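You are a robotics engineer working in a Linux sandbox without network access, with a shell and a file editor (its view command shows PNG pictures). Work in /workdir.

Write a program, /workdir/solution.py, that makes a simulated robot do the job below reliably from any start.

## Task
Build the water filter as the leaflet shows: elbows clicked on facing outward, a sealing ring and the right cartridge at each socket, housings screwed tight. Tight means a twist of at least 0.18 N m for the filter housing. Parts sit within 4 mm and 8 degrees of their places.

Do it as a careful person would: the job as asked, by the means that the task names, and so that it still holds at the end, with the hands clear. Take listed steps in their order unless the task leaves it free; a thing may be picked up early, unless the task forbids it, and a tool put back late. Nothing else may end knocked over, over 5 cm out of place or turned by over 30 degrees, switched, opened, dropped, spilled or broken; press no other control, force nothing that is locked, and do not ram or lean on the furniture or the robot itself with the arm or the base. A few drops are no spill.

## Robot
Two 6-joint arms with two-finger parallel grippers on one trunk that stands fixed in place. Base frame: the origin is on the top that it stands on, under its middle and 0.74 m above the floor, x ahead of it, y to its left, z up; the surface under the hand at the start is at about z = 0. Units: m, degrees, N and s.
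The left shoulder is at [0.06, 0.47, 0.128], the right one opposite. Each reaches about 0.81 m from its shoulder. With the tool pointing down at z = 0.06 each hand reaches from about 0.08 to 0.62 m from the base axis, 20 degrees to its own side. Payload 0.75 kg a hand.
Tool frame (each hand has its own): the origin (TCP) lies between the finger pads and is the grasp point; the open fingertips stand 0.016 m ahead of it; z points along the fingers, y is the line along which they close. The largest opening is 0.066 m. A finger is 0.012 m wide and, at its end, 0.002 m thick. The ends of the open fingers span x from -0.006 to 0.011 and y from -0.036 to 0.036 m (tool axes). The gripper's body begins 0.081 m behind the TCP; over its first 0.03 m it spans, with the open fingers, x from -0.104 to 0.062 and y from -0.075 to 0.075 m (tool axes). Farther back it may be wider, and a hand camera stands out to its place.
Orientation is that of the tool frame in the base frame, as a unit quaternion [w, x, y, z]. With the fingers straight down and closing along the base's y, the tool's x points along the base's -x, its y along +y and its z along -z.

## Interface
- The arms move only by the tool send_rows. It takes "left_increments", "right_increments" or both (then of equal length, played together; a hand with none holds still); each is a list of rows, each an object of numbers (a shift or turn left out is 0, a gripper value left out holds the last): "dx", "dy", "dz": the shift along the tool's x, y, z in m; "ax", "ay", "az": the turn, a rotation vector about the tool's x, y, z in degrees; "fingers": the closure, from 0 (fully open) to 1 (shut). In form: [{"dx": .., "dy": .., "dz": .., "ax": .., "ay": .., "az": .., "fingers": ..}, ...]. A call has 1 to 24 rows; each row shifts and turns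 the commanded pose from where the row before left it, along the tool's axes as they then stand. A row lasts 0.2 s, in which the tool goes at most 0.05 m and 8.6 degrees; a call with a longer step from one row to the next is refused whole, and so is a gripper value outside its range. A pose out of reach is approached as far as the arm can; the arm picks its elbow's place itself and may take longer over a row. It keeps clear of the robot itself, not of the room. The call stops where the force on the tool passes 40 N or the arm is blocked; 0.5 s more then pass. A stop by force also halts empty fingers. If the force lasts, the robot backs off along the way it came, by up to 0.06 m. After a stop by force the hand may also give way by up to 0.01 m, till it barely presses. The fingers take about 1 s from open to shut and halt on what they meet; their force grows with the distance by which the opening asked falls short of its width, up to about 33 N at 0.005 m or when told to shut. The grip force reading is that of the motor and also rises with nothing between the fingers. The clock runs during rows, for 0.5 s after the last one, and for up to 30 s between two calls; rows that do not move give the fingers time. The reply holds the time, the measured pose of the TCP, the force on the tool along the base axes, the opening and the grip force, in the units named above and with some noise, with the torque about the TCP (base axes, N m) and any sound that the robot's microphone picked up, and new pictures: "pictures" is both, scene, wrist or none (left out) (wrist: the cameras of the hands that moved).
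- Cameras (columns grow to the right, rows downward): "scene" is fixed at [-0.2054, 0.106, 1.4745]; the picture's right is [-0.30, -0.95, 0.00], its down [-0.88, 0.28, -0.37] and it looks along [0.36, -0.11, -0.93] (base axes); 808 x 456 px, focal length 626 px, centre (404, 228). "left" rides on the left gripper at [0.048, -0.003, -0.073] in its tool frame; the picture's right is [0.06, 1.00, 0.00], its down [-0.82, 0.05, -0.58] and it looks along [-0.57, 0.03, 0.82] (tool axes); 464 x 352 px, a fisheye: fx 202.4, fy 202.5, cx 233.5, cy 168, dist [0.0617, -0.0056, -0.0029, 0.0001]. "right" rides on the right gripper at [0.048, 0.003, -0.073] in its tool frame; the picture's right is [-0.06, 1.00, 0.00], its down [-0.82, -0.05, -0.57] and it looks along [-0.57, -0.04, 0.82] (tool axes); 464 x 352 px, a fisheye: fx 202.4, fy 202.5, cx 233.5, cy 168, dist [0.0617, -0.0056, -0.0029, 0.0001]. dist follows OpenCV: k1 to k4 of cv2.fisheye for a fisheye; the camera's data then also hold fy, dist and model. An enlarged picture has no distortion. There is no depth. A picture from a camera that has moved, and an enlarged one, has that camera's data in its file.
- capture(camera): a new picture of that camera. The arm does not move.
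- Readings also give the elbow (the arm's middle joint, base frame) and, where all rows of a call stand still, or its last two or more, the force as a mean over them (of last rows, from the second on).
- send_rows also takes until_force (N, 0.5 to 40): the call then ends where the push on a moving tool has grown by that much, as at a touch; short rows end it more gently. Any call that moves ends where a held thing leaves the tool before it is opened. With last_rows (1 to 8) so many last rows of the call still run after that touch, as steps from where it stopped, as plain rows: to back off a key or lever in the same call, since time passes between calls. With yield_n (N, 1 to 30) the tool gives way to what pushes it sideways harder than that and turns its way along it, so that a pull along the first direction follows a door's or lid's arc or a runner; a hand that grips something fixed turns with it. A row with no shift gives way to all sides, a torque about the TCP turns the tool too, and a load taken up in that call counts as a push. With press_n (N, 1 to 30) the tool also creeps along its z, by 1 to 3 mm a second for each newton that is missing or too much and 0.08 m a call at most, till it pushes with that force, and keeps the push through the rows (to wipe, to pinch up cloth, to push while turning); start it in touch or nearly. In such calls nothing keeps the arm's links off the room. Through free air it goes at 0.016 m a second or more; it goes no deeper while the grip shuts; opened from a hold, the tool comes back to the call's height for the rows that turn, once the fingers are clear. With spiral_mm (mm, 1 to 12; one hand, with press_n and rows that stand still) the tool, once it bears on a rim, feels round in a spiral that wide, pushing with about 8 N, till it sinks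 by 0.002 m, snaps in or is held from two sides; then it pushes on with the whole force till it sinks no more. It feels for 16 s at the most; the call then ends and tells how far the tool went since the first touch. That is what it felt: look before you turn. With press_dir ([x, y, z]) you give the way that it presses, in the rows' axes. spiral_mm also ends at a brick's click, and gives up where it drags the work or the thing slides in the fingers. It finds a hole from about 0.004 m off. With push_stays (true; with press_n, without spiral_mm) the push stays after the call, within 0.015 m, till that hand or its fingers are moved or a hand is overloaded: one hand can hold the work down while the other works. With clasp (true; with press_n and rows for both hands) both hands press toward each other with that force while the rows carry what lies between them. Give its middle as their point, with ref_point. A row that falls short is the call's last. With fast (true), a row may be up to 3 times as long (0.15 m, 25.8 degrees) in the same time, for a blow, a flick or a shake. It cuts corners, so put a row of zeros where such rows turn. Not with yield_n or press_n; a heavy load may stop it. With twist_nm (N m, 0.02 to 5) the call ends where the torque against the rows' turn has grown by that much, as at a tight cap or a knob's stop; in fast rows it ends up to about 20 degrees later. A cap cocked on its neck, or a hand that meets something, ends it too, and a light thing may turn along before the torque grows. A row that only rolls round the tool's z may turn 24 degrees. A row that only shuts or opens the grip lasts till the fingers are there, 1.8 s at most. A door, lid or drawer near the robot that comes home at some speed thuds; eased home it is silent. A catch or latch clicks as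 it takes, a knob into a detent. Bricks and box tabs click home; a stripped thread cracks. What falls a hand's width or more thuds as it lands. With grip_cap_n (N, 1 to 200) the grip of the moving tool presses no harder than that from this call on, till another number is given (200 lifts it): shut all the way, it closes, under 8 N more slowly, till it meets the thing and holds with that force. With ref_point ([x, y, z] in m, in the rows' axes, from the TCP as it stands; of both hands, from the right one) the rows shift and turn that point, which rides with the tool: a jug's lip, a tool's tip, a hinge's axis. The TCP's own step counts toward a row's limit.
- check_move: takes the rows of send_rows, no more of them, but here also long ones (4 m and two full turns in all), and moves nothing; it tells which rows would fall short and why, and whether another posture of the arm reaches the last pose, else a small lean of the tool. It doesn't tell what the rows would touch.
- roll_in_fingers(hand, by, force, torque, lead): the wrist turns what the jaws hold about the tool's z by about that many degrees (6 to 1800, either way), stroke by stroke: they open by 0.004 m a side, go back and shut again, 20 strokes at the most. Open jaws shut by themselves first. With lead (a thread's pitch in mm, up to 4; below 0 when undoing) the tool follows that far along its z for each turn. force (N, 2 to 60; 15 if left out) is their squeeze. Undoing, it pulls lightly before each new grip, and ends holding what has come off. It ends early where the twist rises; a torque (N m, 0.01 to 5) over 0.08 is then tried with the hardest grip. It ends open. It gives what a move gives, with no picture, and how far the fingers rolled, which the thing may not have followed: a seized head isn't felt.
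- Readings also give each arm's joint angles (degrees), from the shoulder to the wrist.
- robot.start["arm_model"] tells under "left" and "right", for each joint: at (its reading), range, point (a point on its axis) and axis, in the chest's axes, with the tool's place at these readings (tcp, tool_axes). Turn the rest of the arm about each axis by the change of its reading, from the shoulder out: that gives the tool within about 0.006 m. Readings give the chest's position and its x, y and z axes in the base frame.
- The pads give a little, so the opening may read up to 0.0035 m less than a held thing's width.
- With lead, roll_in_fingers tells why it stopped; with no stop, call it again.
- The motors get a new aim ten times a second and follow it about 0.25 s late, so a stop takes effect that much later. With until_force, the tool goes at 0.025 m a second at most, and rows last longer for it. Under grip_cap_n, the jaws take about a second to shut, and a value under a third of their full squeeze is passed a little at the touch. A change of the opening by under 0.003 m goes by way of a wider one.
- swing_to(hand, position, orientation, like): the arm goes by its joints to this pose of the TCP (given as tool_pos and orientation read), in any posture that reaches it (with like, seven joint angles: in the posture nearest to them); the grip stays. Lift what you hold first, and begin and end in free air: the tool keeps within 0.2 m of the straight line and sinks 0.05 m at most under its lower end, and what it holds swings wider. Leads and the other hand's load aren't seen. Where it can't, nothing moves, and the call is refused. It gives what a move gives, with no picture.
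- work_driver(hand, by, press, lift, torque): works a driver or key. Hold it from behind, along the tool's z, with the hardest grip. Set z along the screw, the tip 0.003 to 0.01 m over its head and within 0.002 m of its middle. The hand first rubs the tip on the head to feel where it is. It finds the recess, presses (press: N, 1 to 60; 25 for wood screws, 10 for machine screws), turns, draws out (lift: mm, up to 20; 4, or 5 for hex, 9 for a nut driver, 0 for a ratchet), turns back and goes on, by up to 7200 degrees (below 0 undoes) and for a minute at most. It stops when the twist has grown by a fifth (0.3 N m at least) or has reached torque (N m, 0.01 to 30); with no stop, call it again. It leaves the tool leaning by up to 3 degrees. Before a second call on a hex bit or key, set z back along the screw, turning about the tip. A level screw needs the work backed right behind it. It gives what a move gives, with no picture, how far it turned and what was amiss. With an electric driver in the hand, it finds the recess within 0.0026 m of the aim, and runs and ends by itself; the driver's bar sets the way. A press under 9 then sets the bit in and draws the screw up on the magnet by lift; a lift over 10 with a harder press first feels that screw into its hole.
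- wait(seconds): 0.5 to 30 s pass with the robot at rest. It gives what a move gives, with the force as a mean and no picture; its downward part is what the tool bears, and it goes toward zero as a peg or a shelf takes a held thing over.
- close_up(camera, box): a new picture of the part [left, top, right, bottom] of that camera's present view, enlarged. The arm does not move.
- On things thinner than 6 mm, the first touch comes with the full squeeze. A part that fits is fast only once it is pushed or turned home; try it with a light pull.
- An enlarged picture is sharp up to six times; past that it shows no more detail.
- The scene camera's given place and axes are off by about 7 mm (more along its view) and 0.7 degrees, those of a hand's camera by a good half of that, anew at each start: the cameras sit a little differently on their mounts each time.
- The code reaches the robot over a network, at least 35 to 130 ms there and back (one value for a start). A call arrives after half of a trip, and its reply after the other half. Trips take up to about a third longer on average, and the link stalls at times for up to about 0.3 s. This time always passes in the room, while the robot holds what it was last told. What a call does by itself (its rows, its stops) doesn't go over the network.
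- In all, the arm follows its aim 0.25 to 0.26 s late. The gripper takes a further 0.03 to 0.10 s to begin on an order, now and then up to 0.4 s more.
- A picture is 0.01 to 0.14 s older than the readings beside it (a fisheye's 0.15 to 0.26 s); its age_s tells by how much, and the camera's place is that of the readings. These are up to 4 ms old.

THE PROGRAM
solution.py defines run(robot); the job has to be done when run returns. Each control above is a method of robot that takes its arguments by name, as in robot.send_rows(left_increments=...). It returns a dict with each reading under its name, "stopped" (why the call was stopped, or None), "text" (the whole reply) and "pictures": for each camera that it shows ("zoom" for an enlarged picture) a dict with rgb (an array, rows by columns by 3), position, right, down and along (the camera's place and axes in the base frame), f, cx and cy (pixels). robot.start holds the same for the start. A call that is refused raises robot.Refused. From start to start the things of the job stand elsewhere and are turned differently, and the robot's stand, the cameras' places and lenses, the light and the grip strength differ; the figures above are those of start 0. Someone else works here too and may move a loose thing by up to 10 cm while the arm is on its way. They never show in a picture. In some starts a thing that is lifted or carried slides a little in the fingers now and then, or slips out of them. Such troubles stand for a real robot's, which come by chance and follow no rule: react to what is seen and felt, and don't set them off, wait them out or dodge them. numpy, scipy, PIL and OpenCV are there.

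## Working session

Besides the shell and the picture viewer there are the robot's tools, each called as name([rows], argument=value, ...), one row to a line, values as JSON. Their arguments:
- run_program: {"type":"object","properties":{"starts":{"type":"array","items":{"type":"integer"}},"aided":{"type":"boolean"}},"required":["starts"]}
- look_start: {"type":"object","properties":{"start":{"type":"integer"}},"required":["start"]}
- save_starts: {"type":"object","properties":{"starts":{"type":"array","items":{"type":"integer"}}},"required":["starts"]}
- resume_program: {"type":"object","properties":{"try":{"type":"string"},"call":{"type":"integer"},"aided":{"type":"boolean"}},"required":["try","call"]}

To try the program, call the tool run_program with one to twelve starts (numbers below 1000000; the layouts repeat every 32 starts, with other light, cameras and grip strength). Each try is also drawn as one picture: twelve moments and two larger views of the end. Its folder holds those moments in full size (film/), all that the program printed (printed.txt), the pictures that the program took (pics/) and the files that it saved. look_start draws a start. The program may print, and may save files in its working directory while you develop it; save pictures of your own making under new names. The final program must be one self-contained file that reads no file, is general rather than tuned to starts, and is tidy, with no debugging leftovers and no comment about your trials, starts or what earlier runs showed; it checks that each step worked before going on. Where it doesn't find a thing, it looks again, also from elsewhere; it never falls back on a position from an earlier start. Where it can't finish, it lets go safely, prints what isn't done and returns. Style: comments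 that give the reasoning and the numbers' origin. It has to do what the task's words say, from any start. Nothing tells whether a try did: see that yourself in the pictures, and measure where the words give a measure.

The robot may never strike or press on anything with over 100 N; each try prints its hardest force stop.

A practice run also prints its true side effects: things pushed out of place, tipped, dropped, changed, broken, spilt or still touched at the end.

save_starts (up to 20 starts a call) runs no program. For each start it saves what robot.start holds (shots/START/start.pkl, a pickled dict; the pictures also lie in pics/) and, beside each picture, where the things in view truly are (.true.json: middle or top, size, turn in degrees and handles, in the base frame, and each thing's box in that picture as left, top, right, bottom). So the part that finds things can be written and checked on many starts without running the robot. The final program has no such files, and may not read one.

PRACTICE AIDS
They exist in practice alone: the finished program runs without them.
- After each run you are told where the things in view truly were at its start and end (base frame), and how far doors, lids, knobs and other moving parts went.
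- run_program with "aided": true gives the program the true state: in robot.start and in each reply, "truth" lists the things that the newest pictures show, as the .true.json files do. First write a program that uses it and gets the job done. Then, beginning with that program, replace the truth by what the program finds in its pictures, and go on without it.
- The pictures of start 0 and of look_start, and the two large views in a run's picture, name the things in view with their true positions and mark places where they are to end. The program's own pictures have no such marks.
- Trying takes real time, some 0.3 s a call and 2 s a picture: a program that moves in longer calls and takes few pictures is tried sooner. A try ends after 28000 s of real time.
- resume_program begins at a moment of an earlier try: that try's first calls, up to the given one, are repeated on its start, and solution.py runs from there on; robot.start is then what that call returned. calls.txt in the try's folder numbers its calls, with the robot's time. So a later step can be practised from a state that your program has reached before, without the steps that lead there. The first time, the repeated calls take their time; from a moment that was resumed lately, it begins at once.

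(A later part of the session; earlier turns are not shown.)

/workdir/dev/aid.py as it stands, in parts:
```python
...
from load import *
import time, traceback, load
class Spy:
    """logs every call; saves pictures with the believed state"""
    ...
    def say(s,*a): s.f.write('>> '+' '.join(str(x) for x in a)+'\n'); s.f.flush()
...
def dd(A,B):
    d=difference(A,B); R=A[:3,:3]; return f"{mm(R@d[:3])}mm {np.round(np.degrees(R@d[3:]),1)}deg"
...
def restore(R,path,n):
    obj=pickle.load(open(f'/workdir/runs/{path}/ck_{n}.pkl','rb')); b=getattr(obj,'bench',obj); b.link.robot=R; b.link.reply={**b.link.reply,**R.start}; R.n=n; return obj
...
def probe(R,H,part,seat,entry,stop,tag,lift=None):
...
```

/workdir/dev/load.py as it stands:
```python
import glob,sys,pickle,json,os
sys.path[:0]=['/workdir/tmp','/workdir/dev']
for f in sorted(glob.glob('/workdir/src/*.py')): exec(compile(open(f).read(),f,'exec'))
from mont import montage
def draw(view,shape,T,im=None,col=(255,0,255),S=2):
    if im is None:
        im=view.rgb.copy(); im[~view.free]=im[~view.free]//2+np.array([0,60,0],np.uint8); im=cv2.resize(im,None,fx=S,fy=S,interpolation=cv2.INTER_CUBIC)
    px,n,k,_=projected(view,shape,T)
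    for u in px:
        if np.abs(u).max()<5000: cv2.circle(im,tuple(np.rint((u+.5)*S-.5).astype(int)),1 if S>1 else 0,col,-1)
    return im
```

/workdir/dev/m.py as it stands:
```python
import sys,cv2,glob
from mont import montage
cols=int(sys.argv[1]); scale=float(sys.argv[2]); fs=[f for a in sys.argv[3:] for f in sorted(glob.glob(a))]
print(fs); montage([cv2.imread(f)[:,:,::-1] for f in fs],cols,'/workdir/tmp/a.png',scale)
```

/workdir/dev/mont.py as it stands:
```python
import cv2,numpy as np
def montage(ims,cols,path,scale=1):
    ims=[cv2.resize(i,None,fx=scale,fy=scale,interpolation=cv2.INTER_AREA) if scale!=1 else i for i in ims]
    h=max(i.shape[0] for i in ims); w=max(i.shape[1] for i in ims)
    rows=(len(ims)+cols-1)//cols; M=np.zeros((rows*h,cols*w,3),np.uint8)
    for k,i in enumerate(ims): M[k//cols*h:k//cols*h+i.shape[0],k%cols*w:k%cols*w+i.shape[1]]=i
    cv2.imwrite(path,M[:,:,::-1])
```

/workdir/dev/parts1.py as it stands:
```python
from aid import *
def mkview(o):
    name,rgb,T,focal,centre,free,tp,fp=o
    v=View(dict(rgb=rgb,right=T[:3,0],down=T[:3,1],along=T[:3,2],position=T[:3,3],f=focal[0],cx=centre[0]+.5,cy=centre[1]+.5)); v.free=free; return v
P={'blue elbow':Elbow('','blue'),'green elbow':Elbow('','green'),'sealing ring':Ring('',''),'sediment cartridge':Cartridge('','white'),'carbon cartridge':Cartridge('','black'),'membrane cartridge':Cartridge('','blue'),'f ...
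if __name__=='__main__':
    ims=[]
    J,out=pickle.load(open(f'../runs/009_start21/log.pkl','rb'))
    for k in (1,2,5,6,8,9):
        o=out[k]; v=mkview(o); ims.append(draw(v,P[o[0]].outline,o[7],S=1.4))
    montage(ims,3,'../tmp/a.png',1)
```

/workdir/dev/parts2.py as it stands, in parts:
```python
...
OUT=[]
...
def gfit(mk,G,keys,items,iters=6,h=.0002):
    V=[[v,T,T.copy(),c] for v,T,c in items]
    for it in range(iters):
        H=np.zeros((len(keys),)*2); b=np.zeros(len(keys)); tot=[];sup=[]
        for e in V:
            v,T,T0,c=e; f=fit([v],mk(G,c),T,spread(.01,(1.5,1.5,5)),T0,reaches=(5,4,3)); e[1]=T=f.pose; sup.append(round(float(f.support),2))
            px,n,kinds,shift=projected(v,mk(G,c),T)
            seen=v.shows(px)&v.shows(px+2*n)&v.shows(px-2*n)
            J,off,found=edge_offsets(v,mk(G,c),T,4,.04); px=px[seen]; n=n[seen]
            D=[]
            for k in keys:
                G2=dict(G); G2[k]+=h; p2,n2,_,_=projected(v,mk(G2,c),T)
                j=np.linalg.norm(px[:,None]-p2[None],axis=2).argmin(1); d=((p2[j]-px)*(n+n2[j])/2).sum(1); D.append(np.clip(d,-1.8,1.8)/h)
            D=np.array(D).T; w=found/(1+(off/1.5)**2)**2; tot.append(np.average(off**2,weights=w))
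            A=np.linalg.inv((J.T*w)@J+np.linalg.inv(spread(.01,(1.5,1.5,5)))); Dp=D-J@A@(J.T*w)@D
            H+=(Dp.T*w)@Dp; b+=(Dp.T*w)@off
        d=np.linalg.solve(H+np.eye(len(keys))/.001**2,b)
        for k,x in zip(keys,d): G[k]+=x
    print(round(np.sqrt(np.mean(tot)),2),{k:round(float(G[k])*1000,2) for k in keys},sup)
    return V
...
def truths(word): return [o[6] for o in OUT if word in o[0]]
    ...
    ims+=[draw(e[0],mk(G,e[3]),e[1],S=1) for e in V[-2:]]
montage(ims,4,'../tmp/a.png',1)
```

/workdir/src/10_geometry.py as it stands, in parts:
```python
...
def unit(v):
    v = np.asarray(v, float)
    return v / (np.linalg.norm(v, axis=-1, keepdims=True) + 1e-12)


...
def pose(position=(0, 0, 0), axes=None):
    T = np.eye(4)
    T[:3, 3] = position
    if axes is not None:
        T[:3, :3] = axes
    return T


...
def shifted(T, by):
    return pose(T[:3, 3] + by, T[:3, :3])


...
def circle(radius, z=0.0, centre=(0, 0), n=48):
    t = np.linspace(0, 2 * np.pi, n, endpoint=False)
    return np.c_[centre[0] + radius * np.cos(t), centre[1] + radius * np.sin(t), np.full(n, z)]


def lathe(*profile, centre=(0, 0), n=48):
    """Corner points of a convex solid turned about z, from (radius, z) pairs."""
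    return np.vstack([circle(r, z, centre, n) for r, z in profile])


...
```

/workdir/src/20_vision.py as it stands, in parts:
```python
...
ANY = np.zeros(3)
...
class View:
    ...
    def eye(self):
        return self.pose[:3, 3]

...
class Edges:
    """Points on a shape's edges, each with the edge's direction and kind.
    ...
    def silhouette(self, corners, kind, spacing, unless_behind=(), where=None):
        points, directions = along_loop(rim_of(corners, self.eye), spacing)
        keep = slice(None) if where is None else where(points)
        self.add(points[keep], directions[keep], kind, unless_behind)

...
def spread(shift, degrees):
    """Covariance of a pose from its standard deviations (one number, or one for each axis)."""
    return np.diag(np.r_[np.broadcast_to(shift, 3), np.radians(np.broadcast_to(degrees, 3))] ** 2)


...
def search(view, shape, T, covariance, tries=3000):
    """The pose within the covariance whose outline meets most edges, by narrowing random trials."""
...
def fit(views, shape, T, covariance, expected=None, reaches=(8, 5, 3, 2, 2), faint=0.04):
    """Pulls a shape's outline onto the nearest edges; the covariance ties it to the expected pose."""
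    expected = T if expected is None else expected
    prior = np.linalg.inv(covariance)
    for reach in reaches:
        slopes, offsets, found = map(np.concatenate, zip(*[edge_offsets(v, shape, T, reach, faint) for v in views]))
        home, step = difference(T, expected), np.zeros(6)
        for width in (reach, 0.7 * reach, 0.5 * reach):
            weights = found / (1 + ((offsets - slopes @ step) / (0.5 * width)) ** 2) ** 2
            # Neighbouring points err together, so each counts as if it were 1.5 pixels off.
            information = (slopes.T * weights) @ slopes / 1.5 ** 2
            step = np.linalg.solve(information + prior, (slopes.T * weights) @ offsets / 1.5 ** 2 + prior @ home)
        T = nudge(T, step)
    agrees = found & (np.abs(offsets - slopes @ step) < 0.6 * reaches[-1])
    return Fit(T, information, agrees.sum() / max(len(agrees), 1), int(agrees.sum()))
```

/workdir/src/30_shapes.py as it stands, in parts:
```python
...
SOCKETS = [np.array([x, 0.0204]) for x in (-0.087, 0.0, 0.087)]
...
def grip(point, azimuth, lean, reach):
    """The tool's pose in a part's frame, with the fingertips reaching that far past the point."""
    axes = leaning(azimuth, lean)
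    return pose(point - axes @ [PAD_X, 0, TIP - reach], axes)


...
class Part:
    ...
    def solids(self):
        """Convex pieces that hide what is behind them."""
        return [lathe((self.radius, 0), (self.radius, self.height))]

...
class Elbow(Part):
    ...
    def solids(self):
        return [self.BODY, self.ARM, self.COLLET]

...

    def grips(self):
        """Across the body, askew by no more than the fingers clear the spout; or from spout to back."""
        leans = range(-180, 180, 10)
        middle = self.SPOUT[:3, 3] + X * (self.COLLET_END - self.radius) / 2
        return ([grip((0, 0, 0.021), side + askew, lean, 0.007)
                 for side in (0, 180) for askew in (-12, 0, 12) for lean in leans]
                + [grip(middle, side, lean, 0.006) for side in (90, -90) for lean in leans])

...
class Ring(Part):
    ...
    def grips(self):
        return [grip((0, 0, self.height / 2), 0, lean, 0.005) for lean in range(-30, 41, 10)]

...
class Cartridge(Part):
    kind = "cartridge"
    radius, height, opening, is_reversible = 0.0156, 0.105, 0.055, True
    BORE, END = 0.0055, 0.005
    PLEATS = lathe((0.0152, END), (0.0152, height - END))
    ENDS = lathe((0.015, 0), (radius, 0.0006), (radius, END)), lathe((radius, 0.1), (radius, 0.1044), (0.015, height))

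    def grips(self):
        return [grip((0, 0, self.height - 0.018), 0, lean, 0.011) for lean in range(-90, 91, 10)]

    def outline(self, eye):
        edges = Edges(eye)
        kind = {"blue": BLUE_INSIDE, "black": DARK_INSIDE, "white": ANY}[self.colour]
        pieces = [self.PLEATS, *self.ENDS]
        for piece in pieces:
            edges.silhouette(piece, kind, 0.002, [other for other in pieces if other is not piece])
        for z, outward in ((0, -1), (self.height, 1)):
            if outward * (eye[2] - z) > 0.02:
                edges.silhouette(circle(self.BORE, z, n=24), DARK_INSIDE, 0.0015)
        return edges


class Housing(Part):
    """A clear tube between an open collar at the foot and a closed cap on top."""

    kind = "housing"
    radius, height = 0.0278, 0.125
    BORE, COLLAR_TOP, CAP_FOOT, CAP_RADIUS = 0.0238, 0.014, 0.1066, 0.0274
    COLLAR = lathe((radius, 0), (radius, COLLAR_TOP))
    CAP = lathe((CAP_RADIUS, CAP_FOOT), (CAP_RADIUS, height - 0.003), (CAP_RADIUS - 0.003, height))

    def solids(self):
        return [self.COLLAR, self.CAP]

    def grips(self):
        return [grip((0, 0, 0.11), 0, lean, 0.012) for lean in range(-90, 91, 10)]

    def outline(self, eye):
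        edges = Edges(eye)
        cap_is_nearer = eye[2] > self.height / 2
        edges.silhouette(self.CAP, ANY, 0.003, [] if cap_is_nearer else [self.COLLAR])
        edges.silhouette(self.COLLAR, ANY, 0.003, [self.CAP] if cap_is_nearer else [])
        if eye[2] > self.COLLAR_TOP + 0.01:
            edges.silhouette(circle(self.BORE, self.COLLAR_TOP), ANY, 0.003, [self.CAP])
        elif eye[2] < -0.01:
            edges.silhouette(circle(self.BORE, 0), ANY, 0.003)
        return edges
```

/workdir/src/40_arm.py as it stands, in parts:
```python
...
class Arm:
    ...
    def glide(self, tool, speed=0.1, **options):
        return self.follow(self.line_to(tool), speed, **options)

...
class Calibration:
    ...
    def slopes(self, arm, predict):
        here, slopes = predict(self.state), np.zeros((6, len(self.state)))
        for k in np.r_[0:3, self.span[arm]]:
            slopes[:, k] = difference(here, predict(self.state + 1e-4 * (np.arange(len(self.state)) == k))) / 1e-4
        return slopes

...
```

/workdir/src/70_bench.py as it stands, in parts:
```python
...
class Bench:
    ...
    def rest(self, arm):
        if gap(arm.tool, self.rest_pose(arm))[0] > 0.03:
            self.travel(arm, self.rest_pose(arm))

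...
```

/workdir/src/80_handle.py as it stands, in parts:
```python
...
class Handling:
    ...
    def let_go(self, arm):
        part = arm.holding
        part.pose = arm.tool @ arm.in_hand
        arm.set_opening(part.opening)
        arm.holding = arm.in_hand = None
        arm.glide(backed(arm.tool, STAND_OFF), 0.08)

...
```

resume_program(try="013_start3", call=76, aided=true)

```text
start 3: the program ran to its end; ended at 230 s after 77 calls; force stops 0; side effects: none; picture: runs/015_start3/film.png
truly, at the start (base frame, m): filter base middle [0.231, -0.063, 0.027], turned 4.0 degrees; sealing ring middle [0.277, 0.385, 0.023], turned 79.0 degrees; sediment cartridge middle [0.37, 0.283, 0.065], turned 79.0 degrees; sealing ring middle [0.262, 0.304, 0.023], turned 79.0 degrees; carbon cartridge middle [0.319, 0.092, 0.053], turned 163.0 degrees; sealing ring middle [0.246, 0.224, 0.023], turned 79.0 degrees; membrane cartridge middle [0.341, 0.397, 0.065], turned -117.0 degrees; filter housing middle [0.428, -0.32, 0.075], turned 79.0 degrees; filter housing middle [0.307, -0.342, 0.075], turned -164.0 degrees; filter housing middle [0.449, -0.43, 0.075], turned 98.0 degrees; blue elbow middle [0.199, -0.285, 0.016], turned -17.0 degrees; green elbow middle [0.245, -0.351, 0.028], turned 97.0 degrees; ribbed board middle [0.33, 0.291, 0.014], turned -101.0 degrees; leaflet middle [0.62, -0.011, 0.133], turned -87.0 degrees; peg board middle [0.356, -0.337, 0.012], turned -90.0 degrees
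truly, at the end (base frame, m): filter base middle [0.232, -0.064, 0.027], turned 4.0 degrees; sealing ring middle [0.277, 0.385, 0.023], turned 79.0 degrees; sediment cartridge middle [0.37, 0.283, 0.065], turned 79.0 degrees; sealing ring middle [0.262, 0.304, 0.023], turned 79.0 degrees; carbon cartridge middle [0.23, -0.043, 0.083], turned 6.0 degrees; sealing ring middle [0.246, 0.224, 0.023], turned 79.0 degrees; membrane cartridge middle [0.341, 0.397, 0.065], turned -117.0 degrees; filter housing middle [0.428, -0.32, 0.075], turned 79.0 degrees; filter housing middle [0.23, -0.044, 0.106], turned 171.0 degrees; filter housing middle [0.449, -0.43, 0.075], turned 99.0 degrees; blue elbow middle [0.12, -0.118, 0.046], turned 5.0 degrees; green elbow middle [0.245, -0.351, 0.028], turned 97.0 degrees; peg board middle [0.356, -0.337, 0.012], turned -90.0 degrees; ribbed board middle [0.33, 0.291, 0.014], turned -101.0 degrees; folded t-shirt middle [0.326, 0.7, 0.03], turned -89.0 degrees; folded t-shirt middle [0.334, 0.703, 0.01], turned -91.0 degrees
```

```bash
cd /workdir && cat > dev/s.sh <<'E'
#!/bin/bash
# compact spy log: notes, with force and sounds of the call before
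awk '/^#/{l=$0; sub(/^#[0-9]+ t=[0-9.]+ /,"",l); if(match(l,/F\[[^]]*\]/)) f=substr(l,RSTART,RLENGTH); if(match(l,/w=[0-9.]+ .+/)){x=substr(l,RSTART,RLENGTH); print "   " $1, $3, x}; next} {if($0~/foot/) print $0, f; else print}' "$@" | cut -c1-${W:-260}
E
chmod +x dev/s.sh; dev/s.sh runs/015_start3/spy.txt; cd dev; python m.py 5 0.55 ../runs/015_start3/[rch]?*.png
```

```text
>> True [ 0.3 -1.5 -0.6]mm [ 0.1 -1.3  1.2]deg
>> sealing ring -inf left lean 30.000000000198483
>> carbon cartridge 3.92 left lean 10.000000000649868
>> picked True 0.0297 sup 0.98 n 121 [ 1.2  1.1 -3.9]mm [-0.4 -0.2  1.8]deg
>> base [0.1 0.4 0.2]mm [ 0.1 -0.  -0. ]deg
>> sup 0.90 n 111 [-2.8 -0.7  3. ]mm [ 0.7 -1.9  0.9]deg
>> 35 foot [-1.3  1.8 33.5]mm [ 0.2  0.2 -0. ]deg F[-1.5, 5.7, -3.0]
>> 32 foot [ 0.4 -1.1 32.1]mm [0.1 0.2 0.2]deg F[-2.8, 6.4, -2.8]
>> 29 foot [ 0.4  0.2 29.3]mm [ 0.1 -0.1  0.1]deg F[4.1, -9.2, 2.0]
>> 27 foot [-0.9  0.8 27.9]mm [-0.  -0.  -0.1]deg F[3.2, -8.3, 2.1]
>> 24 foot [-0.  -0.6 23.7]mm [-0.2 -0.1 -0.2]deg F[-0.3, -1.4, 1.0]
>> 21 foot [-0.5  0.7 18.9]mm [ 0.4  0.  -0.2]deg F[-1.4, 3.8, -1.7]
>> 17 foot [ 0.1 -0.5 18.1]mm [-0.1  0.4  0.3]deg F[1.8, -7.1, 1.4]
>> 13 foot [ 0.5 -0.2 13.8]mm [-0.1 -0.2  0.1]deg F[2.2, -8.2, -0.4]
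>> 9 foot [-0.5 -0.1  8.5]mm [-0.1 -0.2 -0.1]deg F[2.7, -8.4, 0.1]
>> 5 foot [-0.3 -0.5  5.4]mm [-0.3 -0.   0.1]deg F[1.5, -1.7, 0.9]
>> 1 foot [ 0.1 -0.3  4.4]mm [-0.2 -0.  -0.1]deg F[-1.9, 4.1, 4.8]
>> sup 0.86 n 108 [ 0.2 -0.1 -0.1]mm [0.  0.1 0. ]deg
>> 1 foot [-0.1 -0.4  4.5]mm [-0.2  0.1 -0.2]deg F[-1.9, 4.1, 4.8]
>> True sup 0.90 n 134 [0.2 0.3 5.6]mm [-0.4 -0.8  0.4]deg
>> truth [([0.23, -0.043, 0.083], 6.0, 0, [0.03, 0.135])]
>> checkpoint 115 c
>> filter housing 3.9532171545379846 right lean 0.00011459665254114654
>> picked True 0.0535 sup 0.77 n 88 [ 0.8  0.2 -0.5]mm [-0.1  0.2 -1.5]deg
>> base [-0.6 -0.4  0. ]mm [-0.   0.1 -0. ]deg
>> sup 0.71 n 82 [-0.   0.1  0.4]mm [0.  0.  0.6]deg
>> 120 foot [1.500e+00 1.000e-01 1.204e+02]mm [-0.2 -0.2 -0.4]deg F[2.3, 4.3, 0.6]
>> 117 foot [  0.7   0.  118.5]mm [ 0.4  0.1 -0. ]deg F[2.2, 6.8, 2.5]
>> 114 foot [ -0.9   0.7 116.4]mm [ 0.3 -0.   0.3]deg F[2.3, 4.8, 2.2]
>> 112 foot [3.000e-01 1.000e-01 1.117e+02]mm [ 0.  -0.2  0. ]deg F[2.8, 5.4, 2.4]
>> 109 foot [ 6.000e-01 -1.000e-01  1.096e+02]mm [-0.1 -0.2 -0.1]deg F[1.6, 4.4, 1.5]
>> 106 foot [ -0.3  -0.2 103.6]mm [-0.1  0.2 -0.2]deg F[2.6, 6.5, 1.7]
>> 81 foot [-0.4 -0.8 81.3]mm [0.1 0.1 0.2]deg F[2.6, 6.9, 2.1]
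>> 56 foot [ 0.5  0.1 58.1]mm [ 0.   0.  -0.1]deg F[2.4, 4.6, 0.9]
>> 31 foot [ 0.1 -0.3 29.3]mm [-0.1 -0.3  0.1]deg F[2.3, 4.3, 0.8]
>> False sup 0.72 n 83 [ 0.2 -0.  -0.1]mm [-0.   0.   3.1]deg
>> 27 foot [-1.1  1.3 27.3]mm [0.3 0.3 0.1]deg F[2.3, 3.9, 0.7]
>> 23 foot [ 1.1 -1.4 20.8]mm [-0.4 -0.2 -0.1]deg F[0.8, 0.2, 0.1]
>> 19 foot [-0.7  0.1 18.2]mm [0.1 0.  0.2]deg F[2.0, 3.3, -1.5]
>> 15 foot [ 0.1 -0.1 16.2]mm [ 0.   0.2 -0.3]deg F[-0.4, -4.2, 6.6]
>> 11 foot [ 0.7  0.1 16.2]mm [ 0.2 -0.1 -0.3]deg F[-1.9, -2.4, 14.2]
>> sup 0.81 n 93 [-0.7  0.2  0.3]mm [-0.2 -0.3 -0.3]deg
>> 11 foot [ 0.3 -0.5 15.9]mm [-0.1  0.   0. ]deg F[-1.9, -2.4, 14.2]
>> True sup 0.73 n 85 [ 0.2 -0.8 16.5]mm [-0.   0.1 -0.3]deg
>> truth [([0.428, -0.32, 0.075], 79.0, 0, [0.012, 0.137]), ([0.23, -0.044, 0.106], 171.0, 0, [0.043, 0.168]), ([0.449, -0.43, 0.075], 99.0, 0, [0.012, 0.137])]
>> checkpoint 153 h
['../runs/015_start3/c0.png', '../runs/015_start3/c1.png', '../runs/015_start3/c2.png', '../runs/015_start3/c3.png', '../runs/015_start3/h0.png', '../runs/015_start3/h1.png', '../runs/015_start3/h1b.png', '../runs/015_start3/h2.png', '../runs/015_start3/h3.png']
```

View /workdir/tmp/a.png

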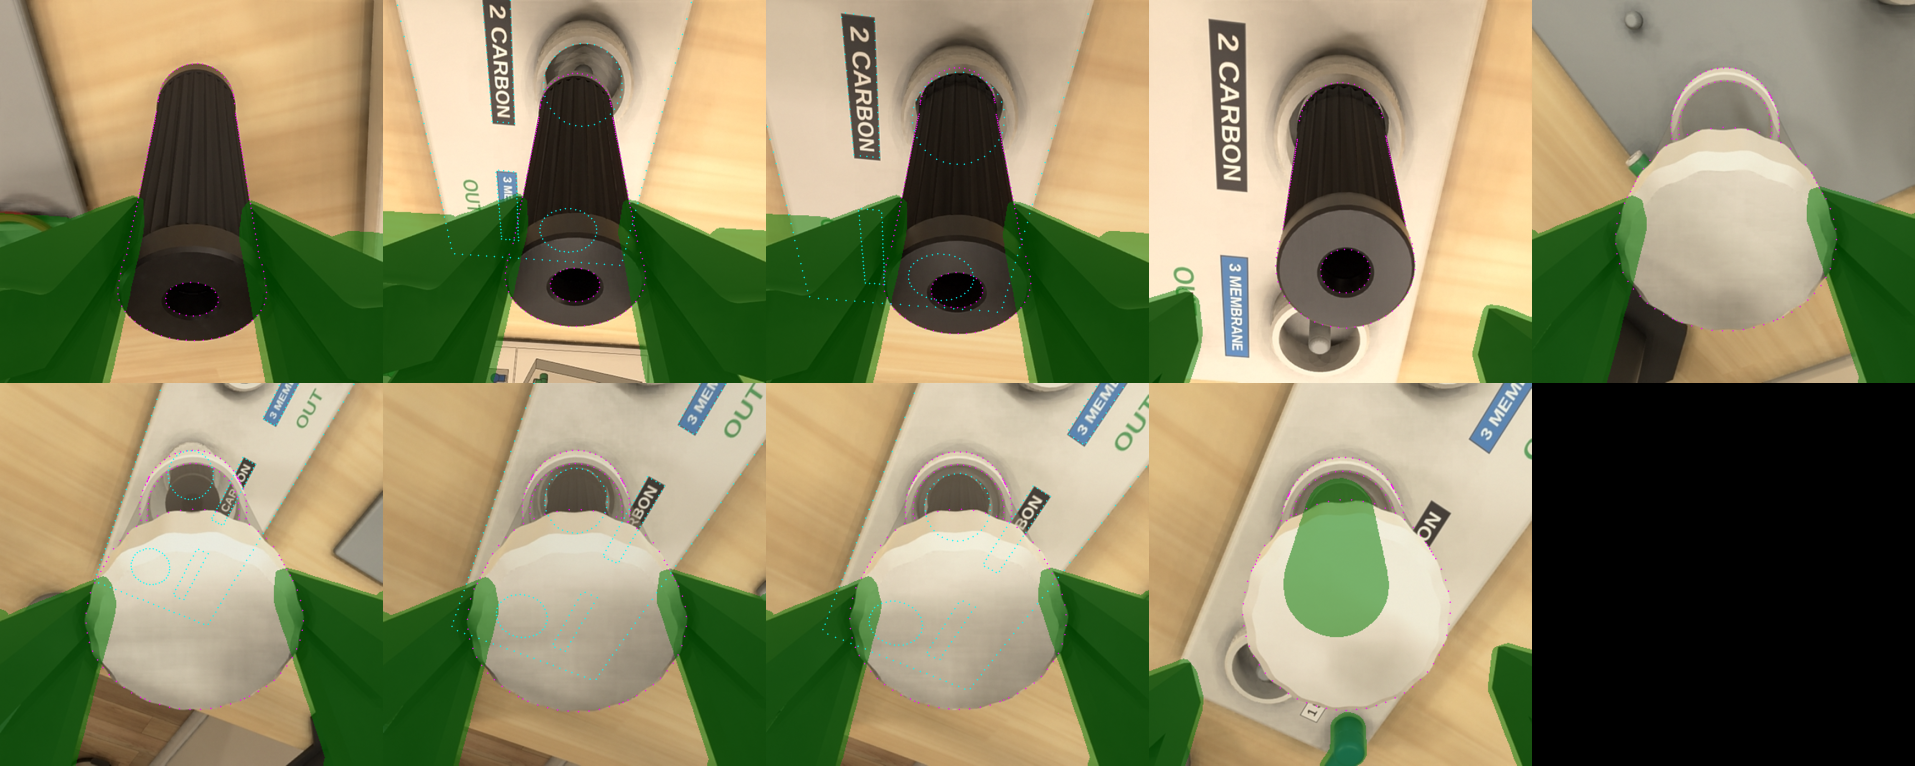

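```bash
cd /workdir/dev && cat > parts3.py <<'E'
import re
s=open('parts2.py').read(); s=s[:s.index('ims=[]')].replace('spread(.01,(1.5,1.5,5))','PR'); exec(s)
PR=spread((.01,.01,.0004),(.15,.15,5))
it=[]
for o in OUT:
    if 'cartridge' in o[0]:
        T=o[6].copy(); T[:2,3]=o[7][:2,3]; T[:3,:3]=rx(-.45)@ry(-.2)@T[:3,:3]; it.append((mkview(o),T,P[o[0]].colour))
def cart2(G,c):
    def f(eye):
        e=Edges(eye); kind={"blue":BLUE_INSIDE,"black":DARK_INSIDE,"white":ANY}[c]; r,k=G['r'],G['k']; H=G['H']
        lo=lathe((r-k,G['z0']),(r,G['z0']+k),(r,G['e'])); hi=lathe((r,H-G['e']),(r,H-k),(r-k,H)); body=lathe((G['rb'],G['e']),(G['rb'],H-G['e']))
        e.silhouette(hi,kind,.002,[body]); e.silhouette(lo,kind,.002,[body,hi]); e.silhouette(body,kind,.002,[lo,hi])
        e.silhouette(circle(G['b'],H,n=24),DARK_INSIDE,.0015); return e
    return f
G=dict(r=.016,k=.0006,e=.005,rb=.0155,b=.0057,H=.105,z0=0)
it=[(v,fit([v],cart2(G,c),search(v,cart2(G,c),T,spread((.002,.002,.0004),.1)),PR,T,reaches=(12,8,5)).pose,c) for v,T,c in it]
V=gfit(cart2,G,['r','rb','b','e','H','k'],it,14)
print([dd(t,e[1]) for t,e in zip(truths('cartridge'),V)])
montage([draw(e[0],cart2(G,e[3]),e[1],S=2)[150:900,250:680] for e in V[:4]],4,'../tmp/a.png',1)
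E
python parts3.py
```

```text
0.27 {'r': 15.75, 'rb': 15.54, 'b': 5.73, 'e': 4.46, 'H': 104.55, 'k': -0.21} [0.99, 0.99, 0.98, 0.99, 0.99, 0.99]
['[4.5 0.5 0.5]mm [-0.5 -0.5  0.5]deg', '[4.7 0.6 0.1]mm [-0.3 -0.2  2.9]deg', '[ 5.1 -0.1 -1.1]mm [-0.3 -0.4  2.3]deg', '[ 7.8 -3.3  0.4]mm [-0.4 -0.6 -5.5]deg', '[ 6.3 -3.8  0.1]mm [-0.4 -0.3  0.8]deg', '[10.3 -3.8 -1.3]mm [-0.1 -0.5 -2. ]deg']
```

```bash
cd /workdir/dev && cat > parts4.py <<'E'
s=open('parts2.py').read(); s=s[:s.index('ims=[]')].replace('spread(.01,(1.5,1.5,5))','PR'); exec(s)
PR=spread((.01,.01,.0005),(.2,.2,5))
it=[]
for n,o in enumerate(OUT):
    if 'housing' in o[0]:
        T=o[6].copy(); T[:2,3]=o[7][:2,3]; T[:3,:3]=rx(-.1)@ry(-.4)@T[:3,:3]; T[2,3]+=.000 if n<11 else .003; it.append((mkview(o),T,''))
def hous2(G,c):
    def f(eye):
        e=Edges(eye); k=G['k']; col=lathe((G['r']-G['k0'],0),(G['r'],G['k0']),(G['r'],G['ct'])); cap=lathe((G['rc'],G['cf']),(G['rc'],.125-k),(G['rc']-k,.125))
        e.silhouette(cap,ANY,.003); e.silhouette(col,ANY,.003,[cap]); e.silhouette(circle(G['b'],G['ct']),ANY,.003,[cap]); return e
    return f
G=dict(r=.0278,ct=.014,rc=.0274,cf=.1066,k=.003,b=.0238,k0=.0004)
it=[(v,fit([v],hous2(G,c),search(v,hous2(G,c),T,spread((.002,.002,.0004),.1)),PR,T,reaches=(12,8,5)).pose,c) for v,T,c in it]
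V=gfit(hous2,G,['r','ct','rc','cf','k','b'],it,14)
print([dd(t,e[1]) for t,e in zip(truths('housing'),V)])
montage([draw(e[0],hous2(G,e[3]),e[1],S=2)[150:900,200:730] for e in V[2:5]],4,'../tmp/a.png',1)
E
python parts4.py
```

```text
0.4 {'r': 27.73, 'ct': 14.55, 'rc': 27.41, 'cf': 106.55, 'k': 2.79, 'b': 23.73} [0.97, 0.99, 0.94, 0.98, 0.96, 0.95]
['[ 1.4 -4.6  0.5]mm [ 0.2 -0.7  0.1]deg', '[ 2.  -3.3  0.3]mm [ 0.1 -0.8 -1.7]deg', '[-0.3 -4.1  0.9]mm [-0.1 -0.7  3.6]deg', '[ 2.1 -7.3  3.1]mm [-0.1 -0.4 -1.1]deg', '[-0.7 -8.1  3.6]mm [-0.3 -0.4  0.5]deg', '[-2.6 -5.9  4.2]mm [-0.3 -0.6 -0.7]deg']
```

View /workdir/tmp/a.png

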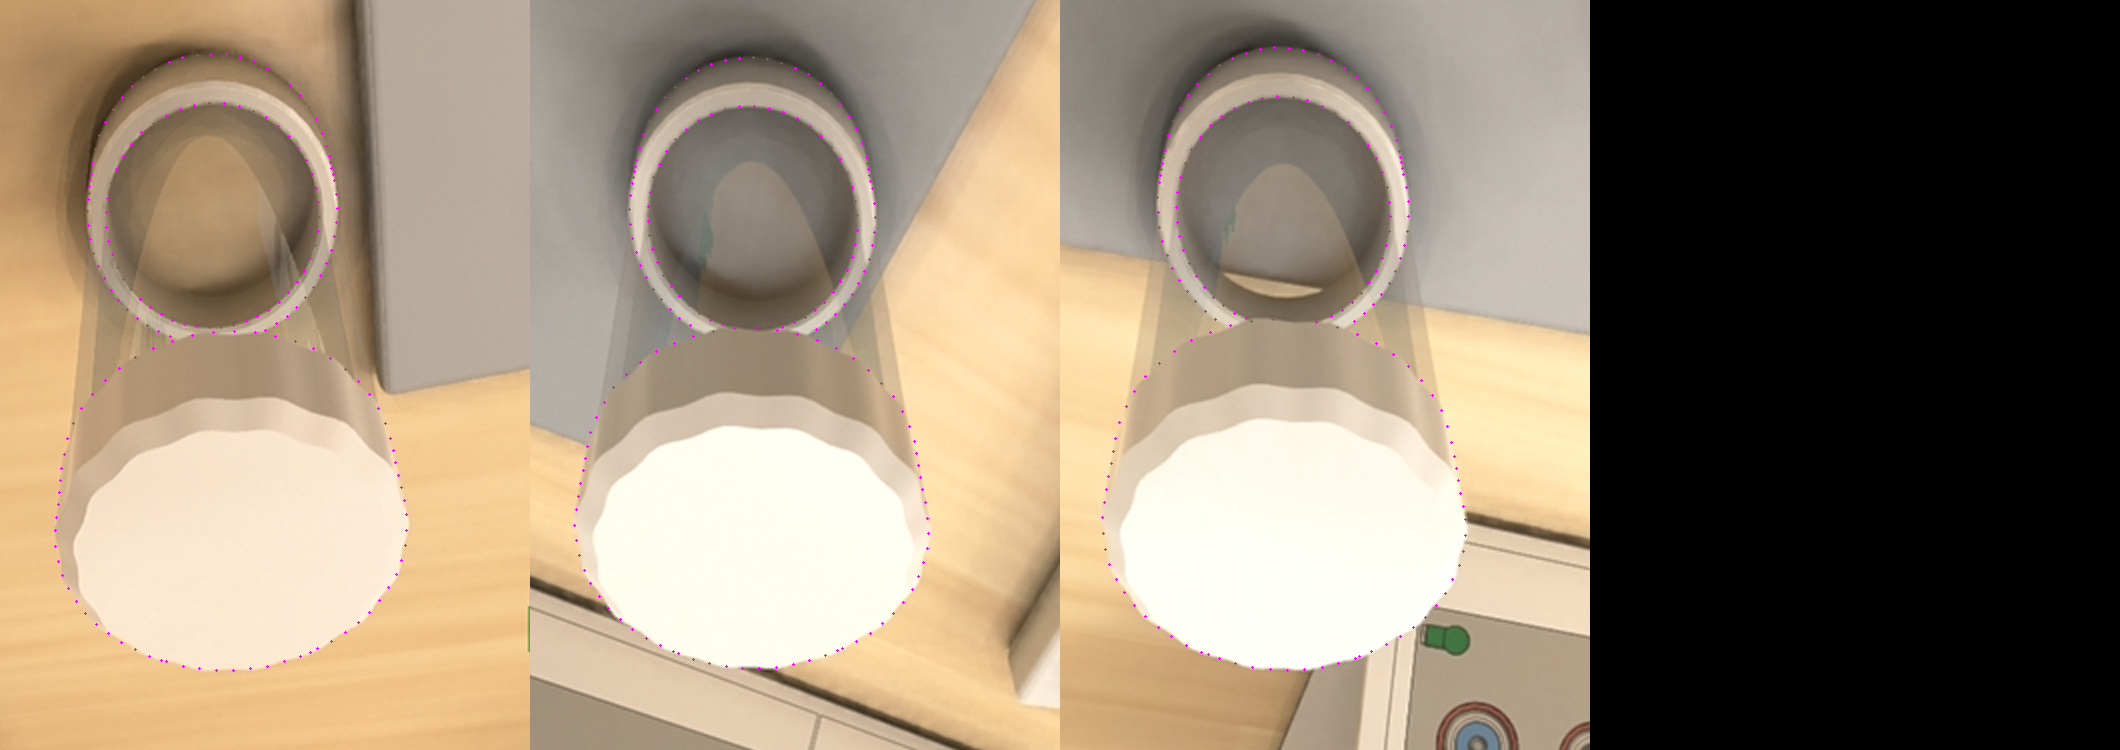

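```bash
cd /workdir && python - <<'E'
s=open('src/30_shapes.py').read()
old=s[s.index("    radius, height, opening, is_reversible = 0.0156"):s.index("    def grips(self):\n        return [grip((0, 0, self.height - 0.018)")]
s=s.replace(old,'''    radius, height, opening, is_reversible = 0.0157, 0.105, 0.055, True
    BORE = 0.0057

''')
s=s.replace('''        pieces = [self.PLEATS, *self.ENDS]
        for piece in pieces:
            edges.silhouette(piece, kind, 0.002, [other for other in pieces if other is not piece])
''','''        edges.silhouette(self.solids()[0], kind, 0.002)
''')
s=s.replace("0.0238, 0.014, 0.1066, 0.0274","0.0237, 0.0145, 0.1065, 0.0274")
s=s.replace('''            edges.silhouette(circle(self.BORE, self.COLLAR_TOP), ANY, 0.003, [self.CAP])
''','''            edges.silhouette(circle(self.BORE, self.COLLAR_TOP), ANY, 0.003, [self.CAP])
            edges.silhouette(circle(self.radius, self.COLLAR_TOP), ANY, 0.003, [self.CAP],
                             where=lambda p: unit(p[:, :2]) @ unit(eye[:2]) > 0.5)
''')
open('src/30_shapes.py','w').write(s)
s=open('src/20_vision.py').read()
s=s.replace('''    agrees = found & (np.abs(offsets - slopes @ step) < 0.6 * reaches[-1])
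''','''    # The shapes leave out flutes and pleats of some 0.4 mm, which show from close by.
    allowed = np.maximum(0.6 * reaches[-1], 0.0004 * np.linalg.norm(slopes[:, :3], axis=1))
    agrees = found & (np.abs(offsets - slopes @ step) < allowed)
''')
open('src/20_vision.py','w').write(s)
s=open('dev/aid.py').read()
s=s.replace("import time, traceback, load","import time, traceback, load\nnp.set_printoptions(suppress=True,linewidth=200)")
open('dev/aid.py','w').write(s)
E
cat > solution.py <<'E'
import sys; sys.path.insert(0,'/workdir/dev')
from aid import *
@guard
def run(R):
    H=restore(R,*(('013_start3',76) if R.start['t']<113 else ('014_start21',79))); b=H.bench
    a,part,seat,B=H.cur; a.glide(shifted(a.tool,.005*Z)); H.let_go(a); R.say(H.see(a,part,.003),dd(B@seat,part.pose)); b.rest(a)
    for k in (1,):
        probe(R,H,b.rings[k],pose((*SOCKETS[k],.033)),.014,-.002,'r')
        probe(R,H,b.cartridges[k],pose((*SOCKETS[k],.030)),.024,-.005,'c')
        probe(R,H,b.housings[k],pose((*SOCKETS[k],.043)),.092,-.005,'h')
E
```

```text
(no output)
```

resume_program(try="014_start21", call=79, aided=true)

```text
start 21: the program ran to its end; ended at 257 s after 94 calls; force stops 0; side effects: none; picture: runs/016_start21/film.png
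truly, at the start (base frame, m): filter base middle [0.286, 0.008, 0.027], turned 6.0 degrees; sealing ring middle [0.248, 0.348, 0.023], turned 88.0 degrees; sediment cartridge middle [0.354, 0.262, 0.065], turned 88.0 degrees; sealing ring middle [0.244, 0.266, 0.023], turned 88.0 degrees; carbon cartridge middle [0.425, 0.179, 0.065], turned 113.0 degrees; sealing ring middle [0.241, 0.184, 0.023], turned 88.0 degrees; membrane cartridge middle [0.358, 0.384, 0.065], turned 161.0 degrees; filter housing middle [0.476, -0.299, 0.075], turned -88.0 degrees; filter housing middle [0.354, -0.379, 0.075], turned 94.0 degrees; filter housing middle [0.445, -0.504, 0.063], turned -98.0 degrees; blue elbow middle [0.313, -0.313, 0.028], turned -41.0 degrees; green elbow middle [0.271, -0.398, 0.028], turned 133.0 degrees; ribbed board middle [0.314, 0.264, 0.014], turned -92.0 degrees; leaflet middle [0.622, -0.043, 0.133], turned -89.0 degrees; peg board middle [0.366, -0.348, 0.012], turned -87.0 degrees
truly, at the end (base frame, m): filter base middle [0.286, 0.007, 0.027], turned 6.0 degrees; sealing ring middle [0.248, 0.348, 0.023], turned 88.0 degrees; sediment cartridge middle [0.354, 0.262, 0.065], turned 88.0 degrees; sealing ring middle [0.284, 0.027, 0.033], turned 22.0 degrees; carbon cartridge middle [0.284, 0.028, 0.083], turned -48.0 degrees; sealing ring middle [0.241, 0.184, 0.023], turned 88.0 degrees; membrane cartridge middle [0.358, 0.384, 0.065], turned 161.0 degrees; filter housing middle [0.476, -0.299, 0.075], turned -88.0 degrees; filter housing middle [0.284, 0.027, 0.106], turned 35.0 degrees; filter housing middle [0.445, -0.504, 0.063], turned -98.0 degrees; blue elbow middle [0.176, -0.052, 0.046], turned 6.0 degrees; green elbow middle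 [0.271, -0.398, 0.028], turned 133.0 degrees; peg board middle [0.366, -0.348, 0.012], turned -87.0 degrees; ribbed board middle [0.314, 0.264, 0.014], turned -92.0 degrees; folded t-shirt middle [0.325, 0.7, 0.03], turned -89.0 degrees; folded t-shirt middle [0.333, 0.703, 0.01], turned -91.0 degrees
```

```bash
cd /workdir; dev/s.sh runs/016_start21/spy.txt; cd dev; python m.py 5 0.55 ../runs/016_start21/[rch]?*.png
```

```text
   #80 send_rows w=0.0178 heard: pop
>> True [ 0.7 -2.5 -0.7]mm [-0.   0.5  0.2]deg
>> sealing ring 2.708333333333348 left lean 0.00011459665254114654
>> picked True 0.0558 sup 0.97 n 143 [0.2 0.1 0.3]mm [ 1.1 -1.  15.6]deg
>> base [-0.2  0.3  0.7]mm [ 0.1 -0.   0.2]deg
>> sup 0.99 n 146 [-0.   0.   0.2]mm [ 0.5  0.1 -0.1]deg
>> 23 foot [ 0.9  0.4 23.9]mm [ 0.1 -0.2  0.4]deg F[2.3, -4.0, -2.1]
>> 20 foot [ 0.7  0.6 19.4]mm [0.3 0.  0. ]deg F[0.4, 1.9, 0.8]
>> 17 foot [-0.6  0.  15.5]mm [-0.1  0.1 -0.3]deg F[1.1, -0.9, 1.7]
>> 15 foot [ 0.4 -1.1 15.8]mm [-0.3  0.   0.2]deg F[-3.5, 3.9, 0.5]
>> 12 foot [ 0.8 -0.  12.9]mm [ 0.  -0.2 -0.1]deg F[-0.8, 0.8, 0.9]
>> 9 foot [-0.8  0.8  7.8]mm [ 0.1  0.1 -0. ]deg F[0.1, 0.2, 2.2]
>> 5 foot [-1.   0.8  3.7]mm [ 0.5  0.2 -0. ]deg F[-1.0, 1.4, 1.4]
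>> 1 foot [-0.2 -0.7  1.3]mm [-0.1 -0.  -0.1]deg F[-0.1, 1.1, 3.2]
>> -2 foot [-0.1 -0.6  1.1]mm [-0.2  0.3 -0.1]deg F[-0.9, 2.5, 10.2]
>> sup 0.52 n 76 [0. 0. 0.]mm [0. 0. 0.]deg
>> -2 foot [-0.1 -0.6  1.1]mm [-0.2  0.3 -0.1]deg F[-0.9, 2.5, 10.2]
>> False sup 0.64 n 106 [-0.  -0.5  2.4]mm [-0.3  0.3  0.1]deg
>> truth [([0.248, 0.348, 0.023], 88.0, 0, [0.02, 0.025]), ([0.284, 0.027, 0.033], 22.0, 0, [0.03, 0.035]), ([0.241, 0.184, 0.023], 88.0, 0, [0.02, 0.025])]
>> checkpoint 112 r
>> carbon cartridge 2.995959713348663 left lean 20.000000000314866
>> picked True 0.0312 sup 1.00 n 52 [ 1.2 -0.4  1.1]mm [ 1.1  0.5 -1.8]deg
>> base [0.3 0.  0.1]mm [ 0.  -0.1  0.2]deg
>> sup 0.91 n 48 [ 0.3 -0.2  0.3]mm [-0.7  0.1  2.2]deg
>> 33 foot [-0.3 -1.5 32.3]mm [-0.1  0.3  0.2]deg F[3.8, -5.9, -0.1]
>> 30 foot [ 0.8  0.3 29.9]mm [ 0.2 -0.   0.2]deg F[3.6, -6.2, 0.2]
>> 27 foot [ 0.1  0.4 27.5]mm [-0.   0.  -0.2]deg F[3.7, -5.7, -0.4]
>> 25 foot [-0.1  0.5 24.6]mm [-0.1  0.   0.1]deg F[3.8, -5.9, 0.1]
>> 22 foot [-1.2  0.  20. ]mm [0.1 0.2 0.1]deg F[-0.6, 2.0, -0.8]
>> 19 foot [-0.4 -0.2 18.3]mm [ 0.1 -0.1  0. ]deg F[0.9, -2.0, 1.1]
>> 15 foot [-0.4 -0.2 16.4]mm [ 0.1 -0.1  0. ]deg F[-0.1, -0.9, 0.7]
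>> 11 foot [-0.3 -0.  10. ]mm [-0.2  0.2 -0.1]deg F[-1.6, 1.5, -1.3]
>> 7 foot [-0.4 -0.1  8.9]mm [ 0.1 -0.1 -0.3]deg F[0.0, -0.2, -0.2]
>> 3 foot [-0.6 -0.6  4. ]mm [0.  0.  0.1]deg F[-0.6, 0.6, 0.6]
>> -1 foot [-0.5 -0.5  0.6]mm [0.  0.1 0.2]deg F[-1.6, 2.8, 5.0]
>> -5 foot [-0.5 -1.2  0.5]mm [-0.6  0.1  0.5]deg F[-0.9, 1.0, 14.4]
>> sup 0.84 n 43 [-0.1  0.2 -0.1]mm [ 0.1 -0.  -0.7]deg
>> -5 foot [-0.5 -1.1  0.6]mm [-0.5  0.2  1.1]deg F[-0.9, 1.0, 14.4]
>> True sup 0.74 n 34 [-0.5  0.3  1.2]mm [-0.1 -0.   1. ]deg
>> truth [([0.284, 0.028, 0.083], -48.0, 0, [0.03, 0.135])]
>> checkpoint 145 c
>> filter housing 3.68 right lean 20.000000000314866
>> picked True 0.0546 sup 0.90 n 162 [-0.4  0.6 -1. ]mm [-0.2 -0.   0.3]deg
>> base [ 0.3 -1.3  0. ]mm [-0.2 -0.   0. ]deg
>> sup 0.86 n 156 [ 0.7 -0.   1.2]mm [0.5 0.1 1.2]deg
>> 101 foot [ 0.  -0.2 99. ]mm [-0.  -0.  -0.1]deg F[3.2, 8.7, 2.3]
>> 98 foot [ 0.4 -0.1 98. ]mm [ 0.1 -0.   0.4]deg F[3.4, 8.1, 2.0]
>> 95 foot [-0.8  0.7 94.7]mm [ 0.1  0.2 -0.2]deg F[2.7, 8.9, 2.5]
>> 93 foot [ 0.4 -0.1 93.7]mm [ 0.1 -0.  -0. ]deg F[3.7, 7.9, 1.7]
>> 90 foot [-0.4  0.4 89. ]mm [-0.1 -0.1  0.2]deg F[2.6, 7.1, 1.9]
>> 87 foot [ 0.4 -0.1 86.7]mm [-0.  -0.  -0.2]deg F[2.3, 7.5, 1.4]
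>> 62 foot [-0.4 -1.2 62.4]mm [ 0.1  0.  -0.2]deg F[2.7, 6.5, 2.0]
>> 37 foot [-0.2  0.2 37.3]mm [ 0.1  0.2 -0.4]deg F[2.4, 7.6, 1.2]
>> 12 foot [ 1.4  0.7 15.2]mm [ 0.1 -0.2  0.1]deg F[2.2, 6.7, 0.4]
>> sup 0.69 n 124 [0. 0. 0.]mm [0. 0. 0.]deg
>> 12 foot [ 1.4  0.7 15.2]mm [ 0.1 -0.2  0.1]deg F[2.2, 6.7, 0.4]
>> False sup 0.47 n 42 [ 1.3 -0.1 17.6]mm [-0.1 -0.2  0.3]deg
>> truth [([0.476, -0.299, 0.075], -88.0, 0, [0.012, 0.137]), ([0.284, 0.027, 0.106], 35.0, 0, [0.043, 0.168]), ([0.445, -0.504, 0.063], -98.0, 0, [0.0, 0.125])]
>> checkpoint 173 h
['../runs/016_start21/c0.png', '../runs/016_start21/c1.png', '../runs/016_start21/c2.png', '../runs/016_start21/c3.png', '../runs/016_start21/h0.png', '../runs/016_start21/h1.png', '../runs/016_start21/h2.png', '../runs/016_start21/h3.png', '../runs/016_start21/r0.png', '../runs/016_start21/r1.png', '../runs/016_start21/r2.png', '../runs/016_start21/r3.png']
```

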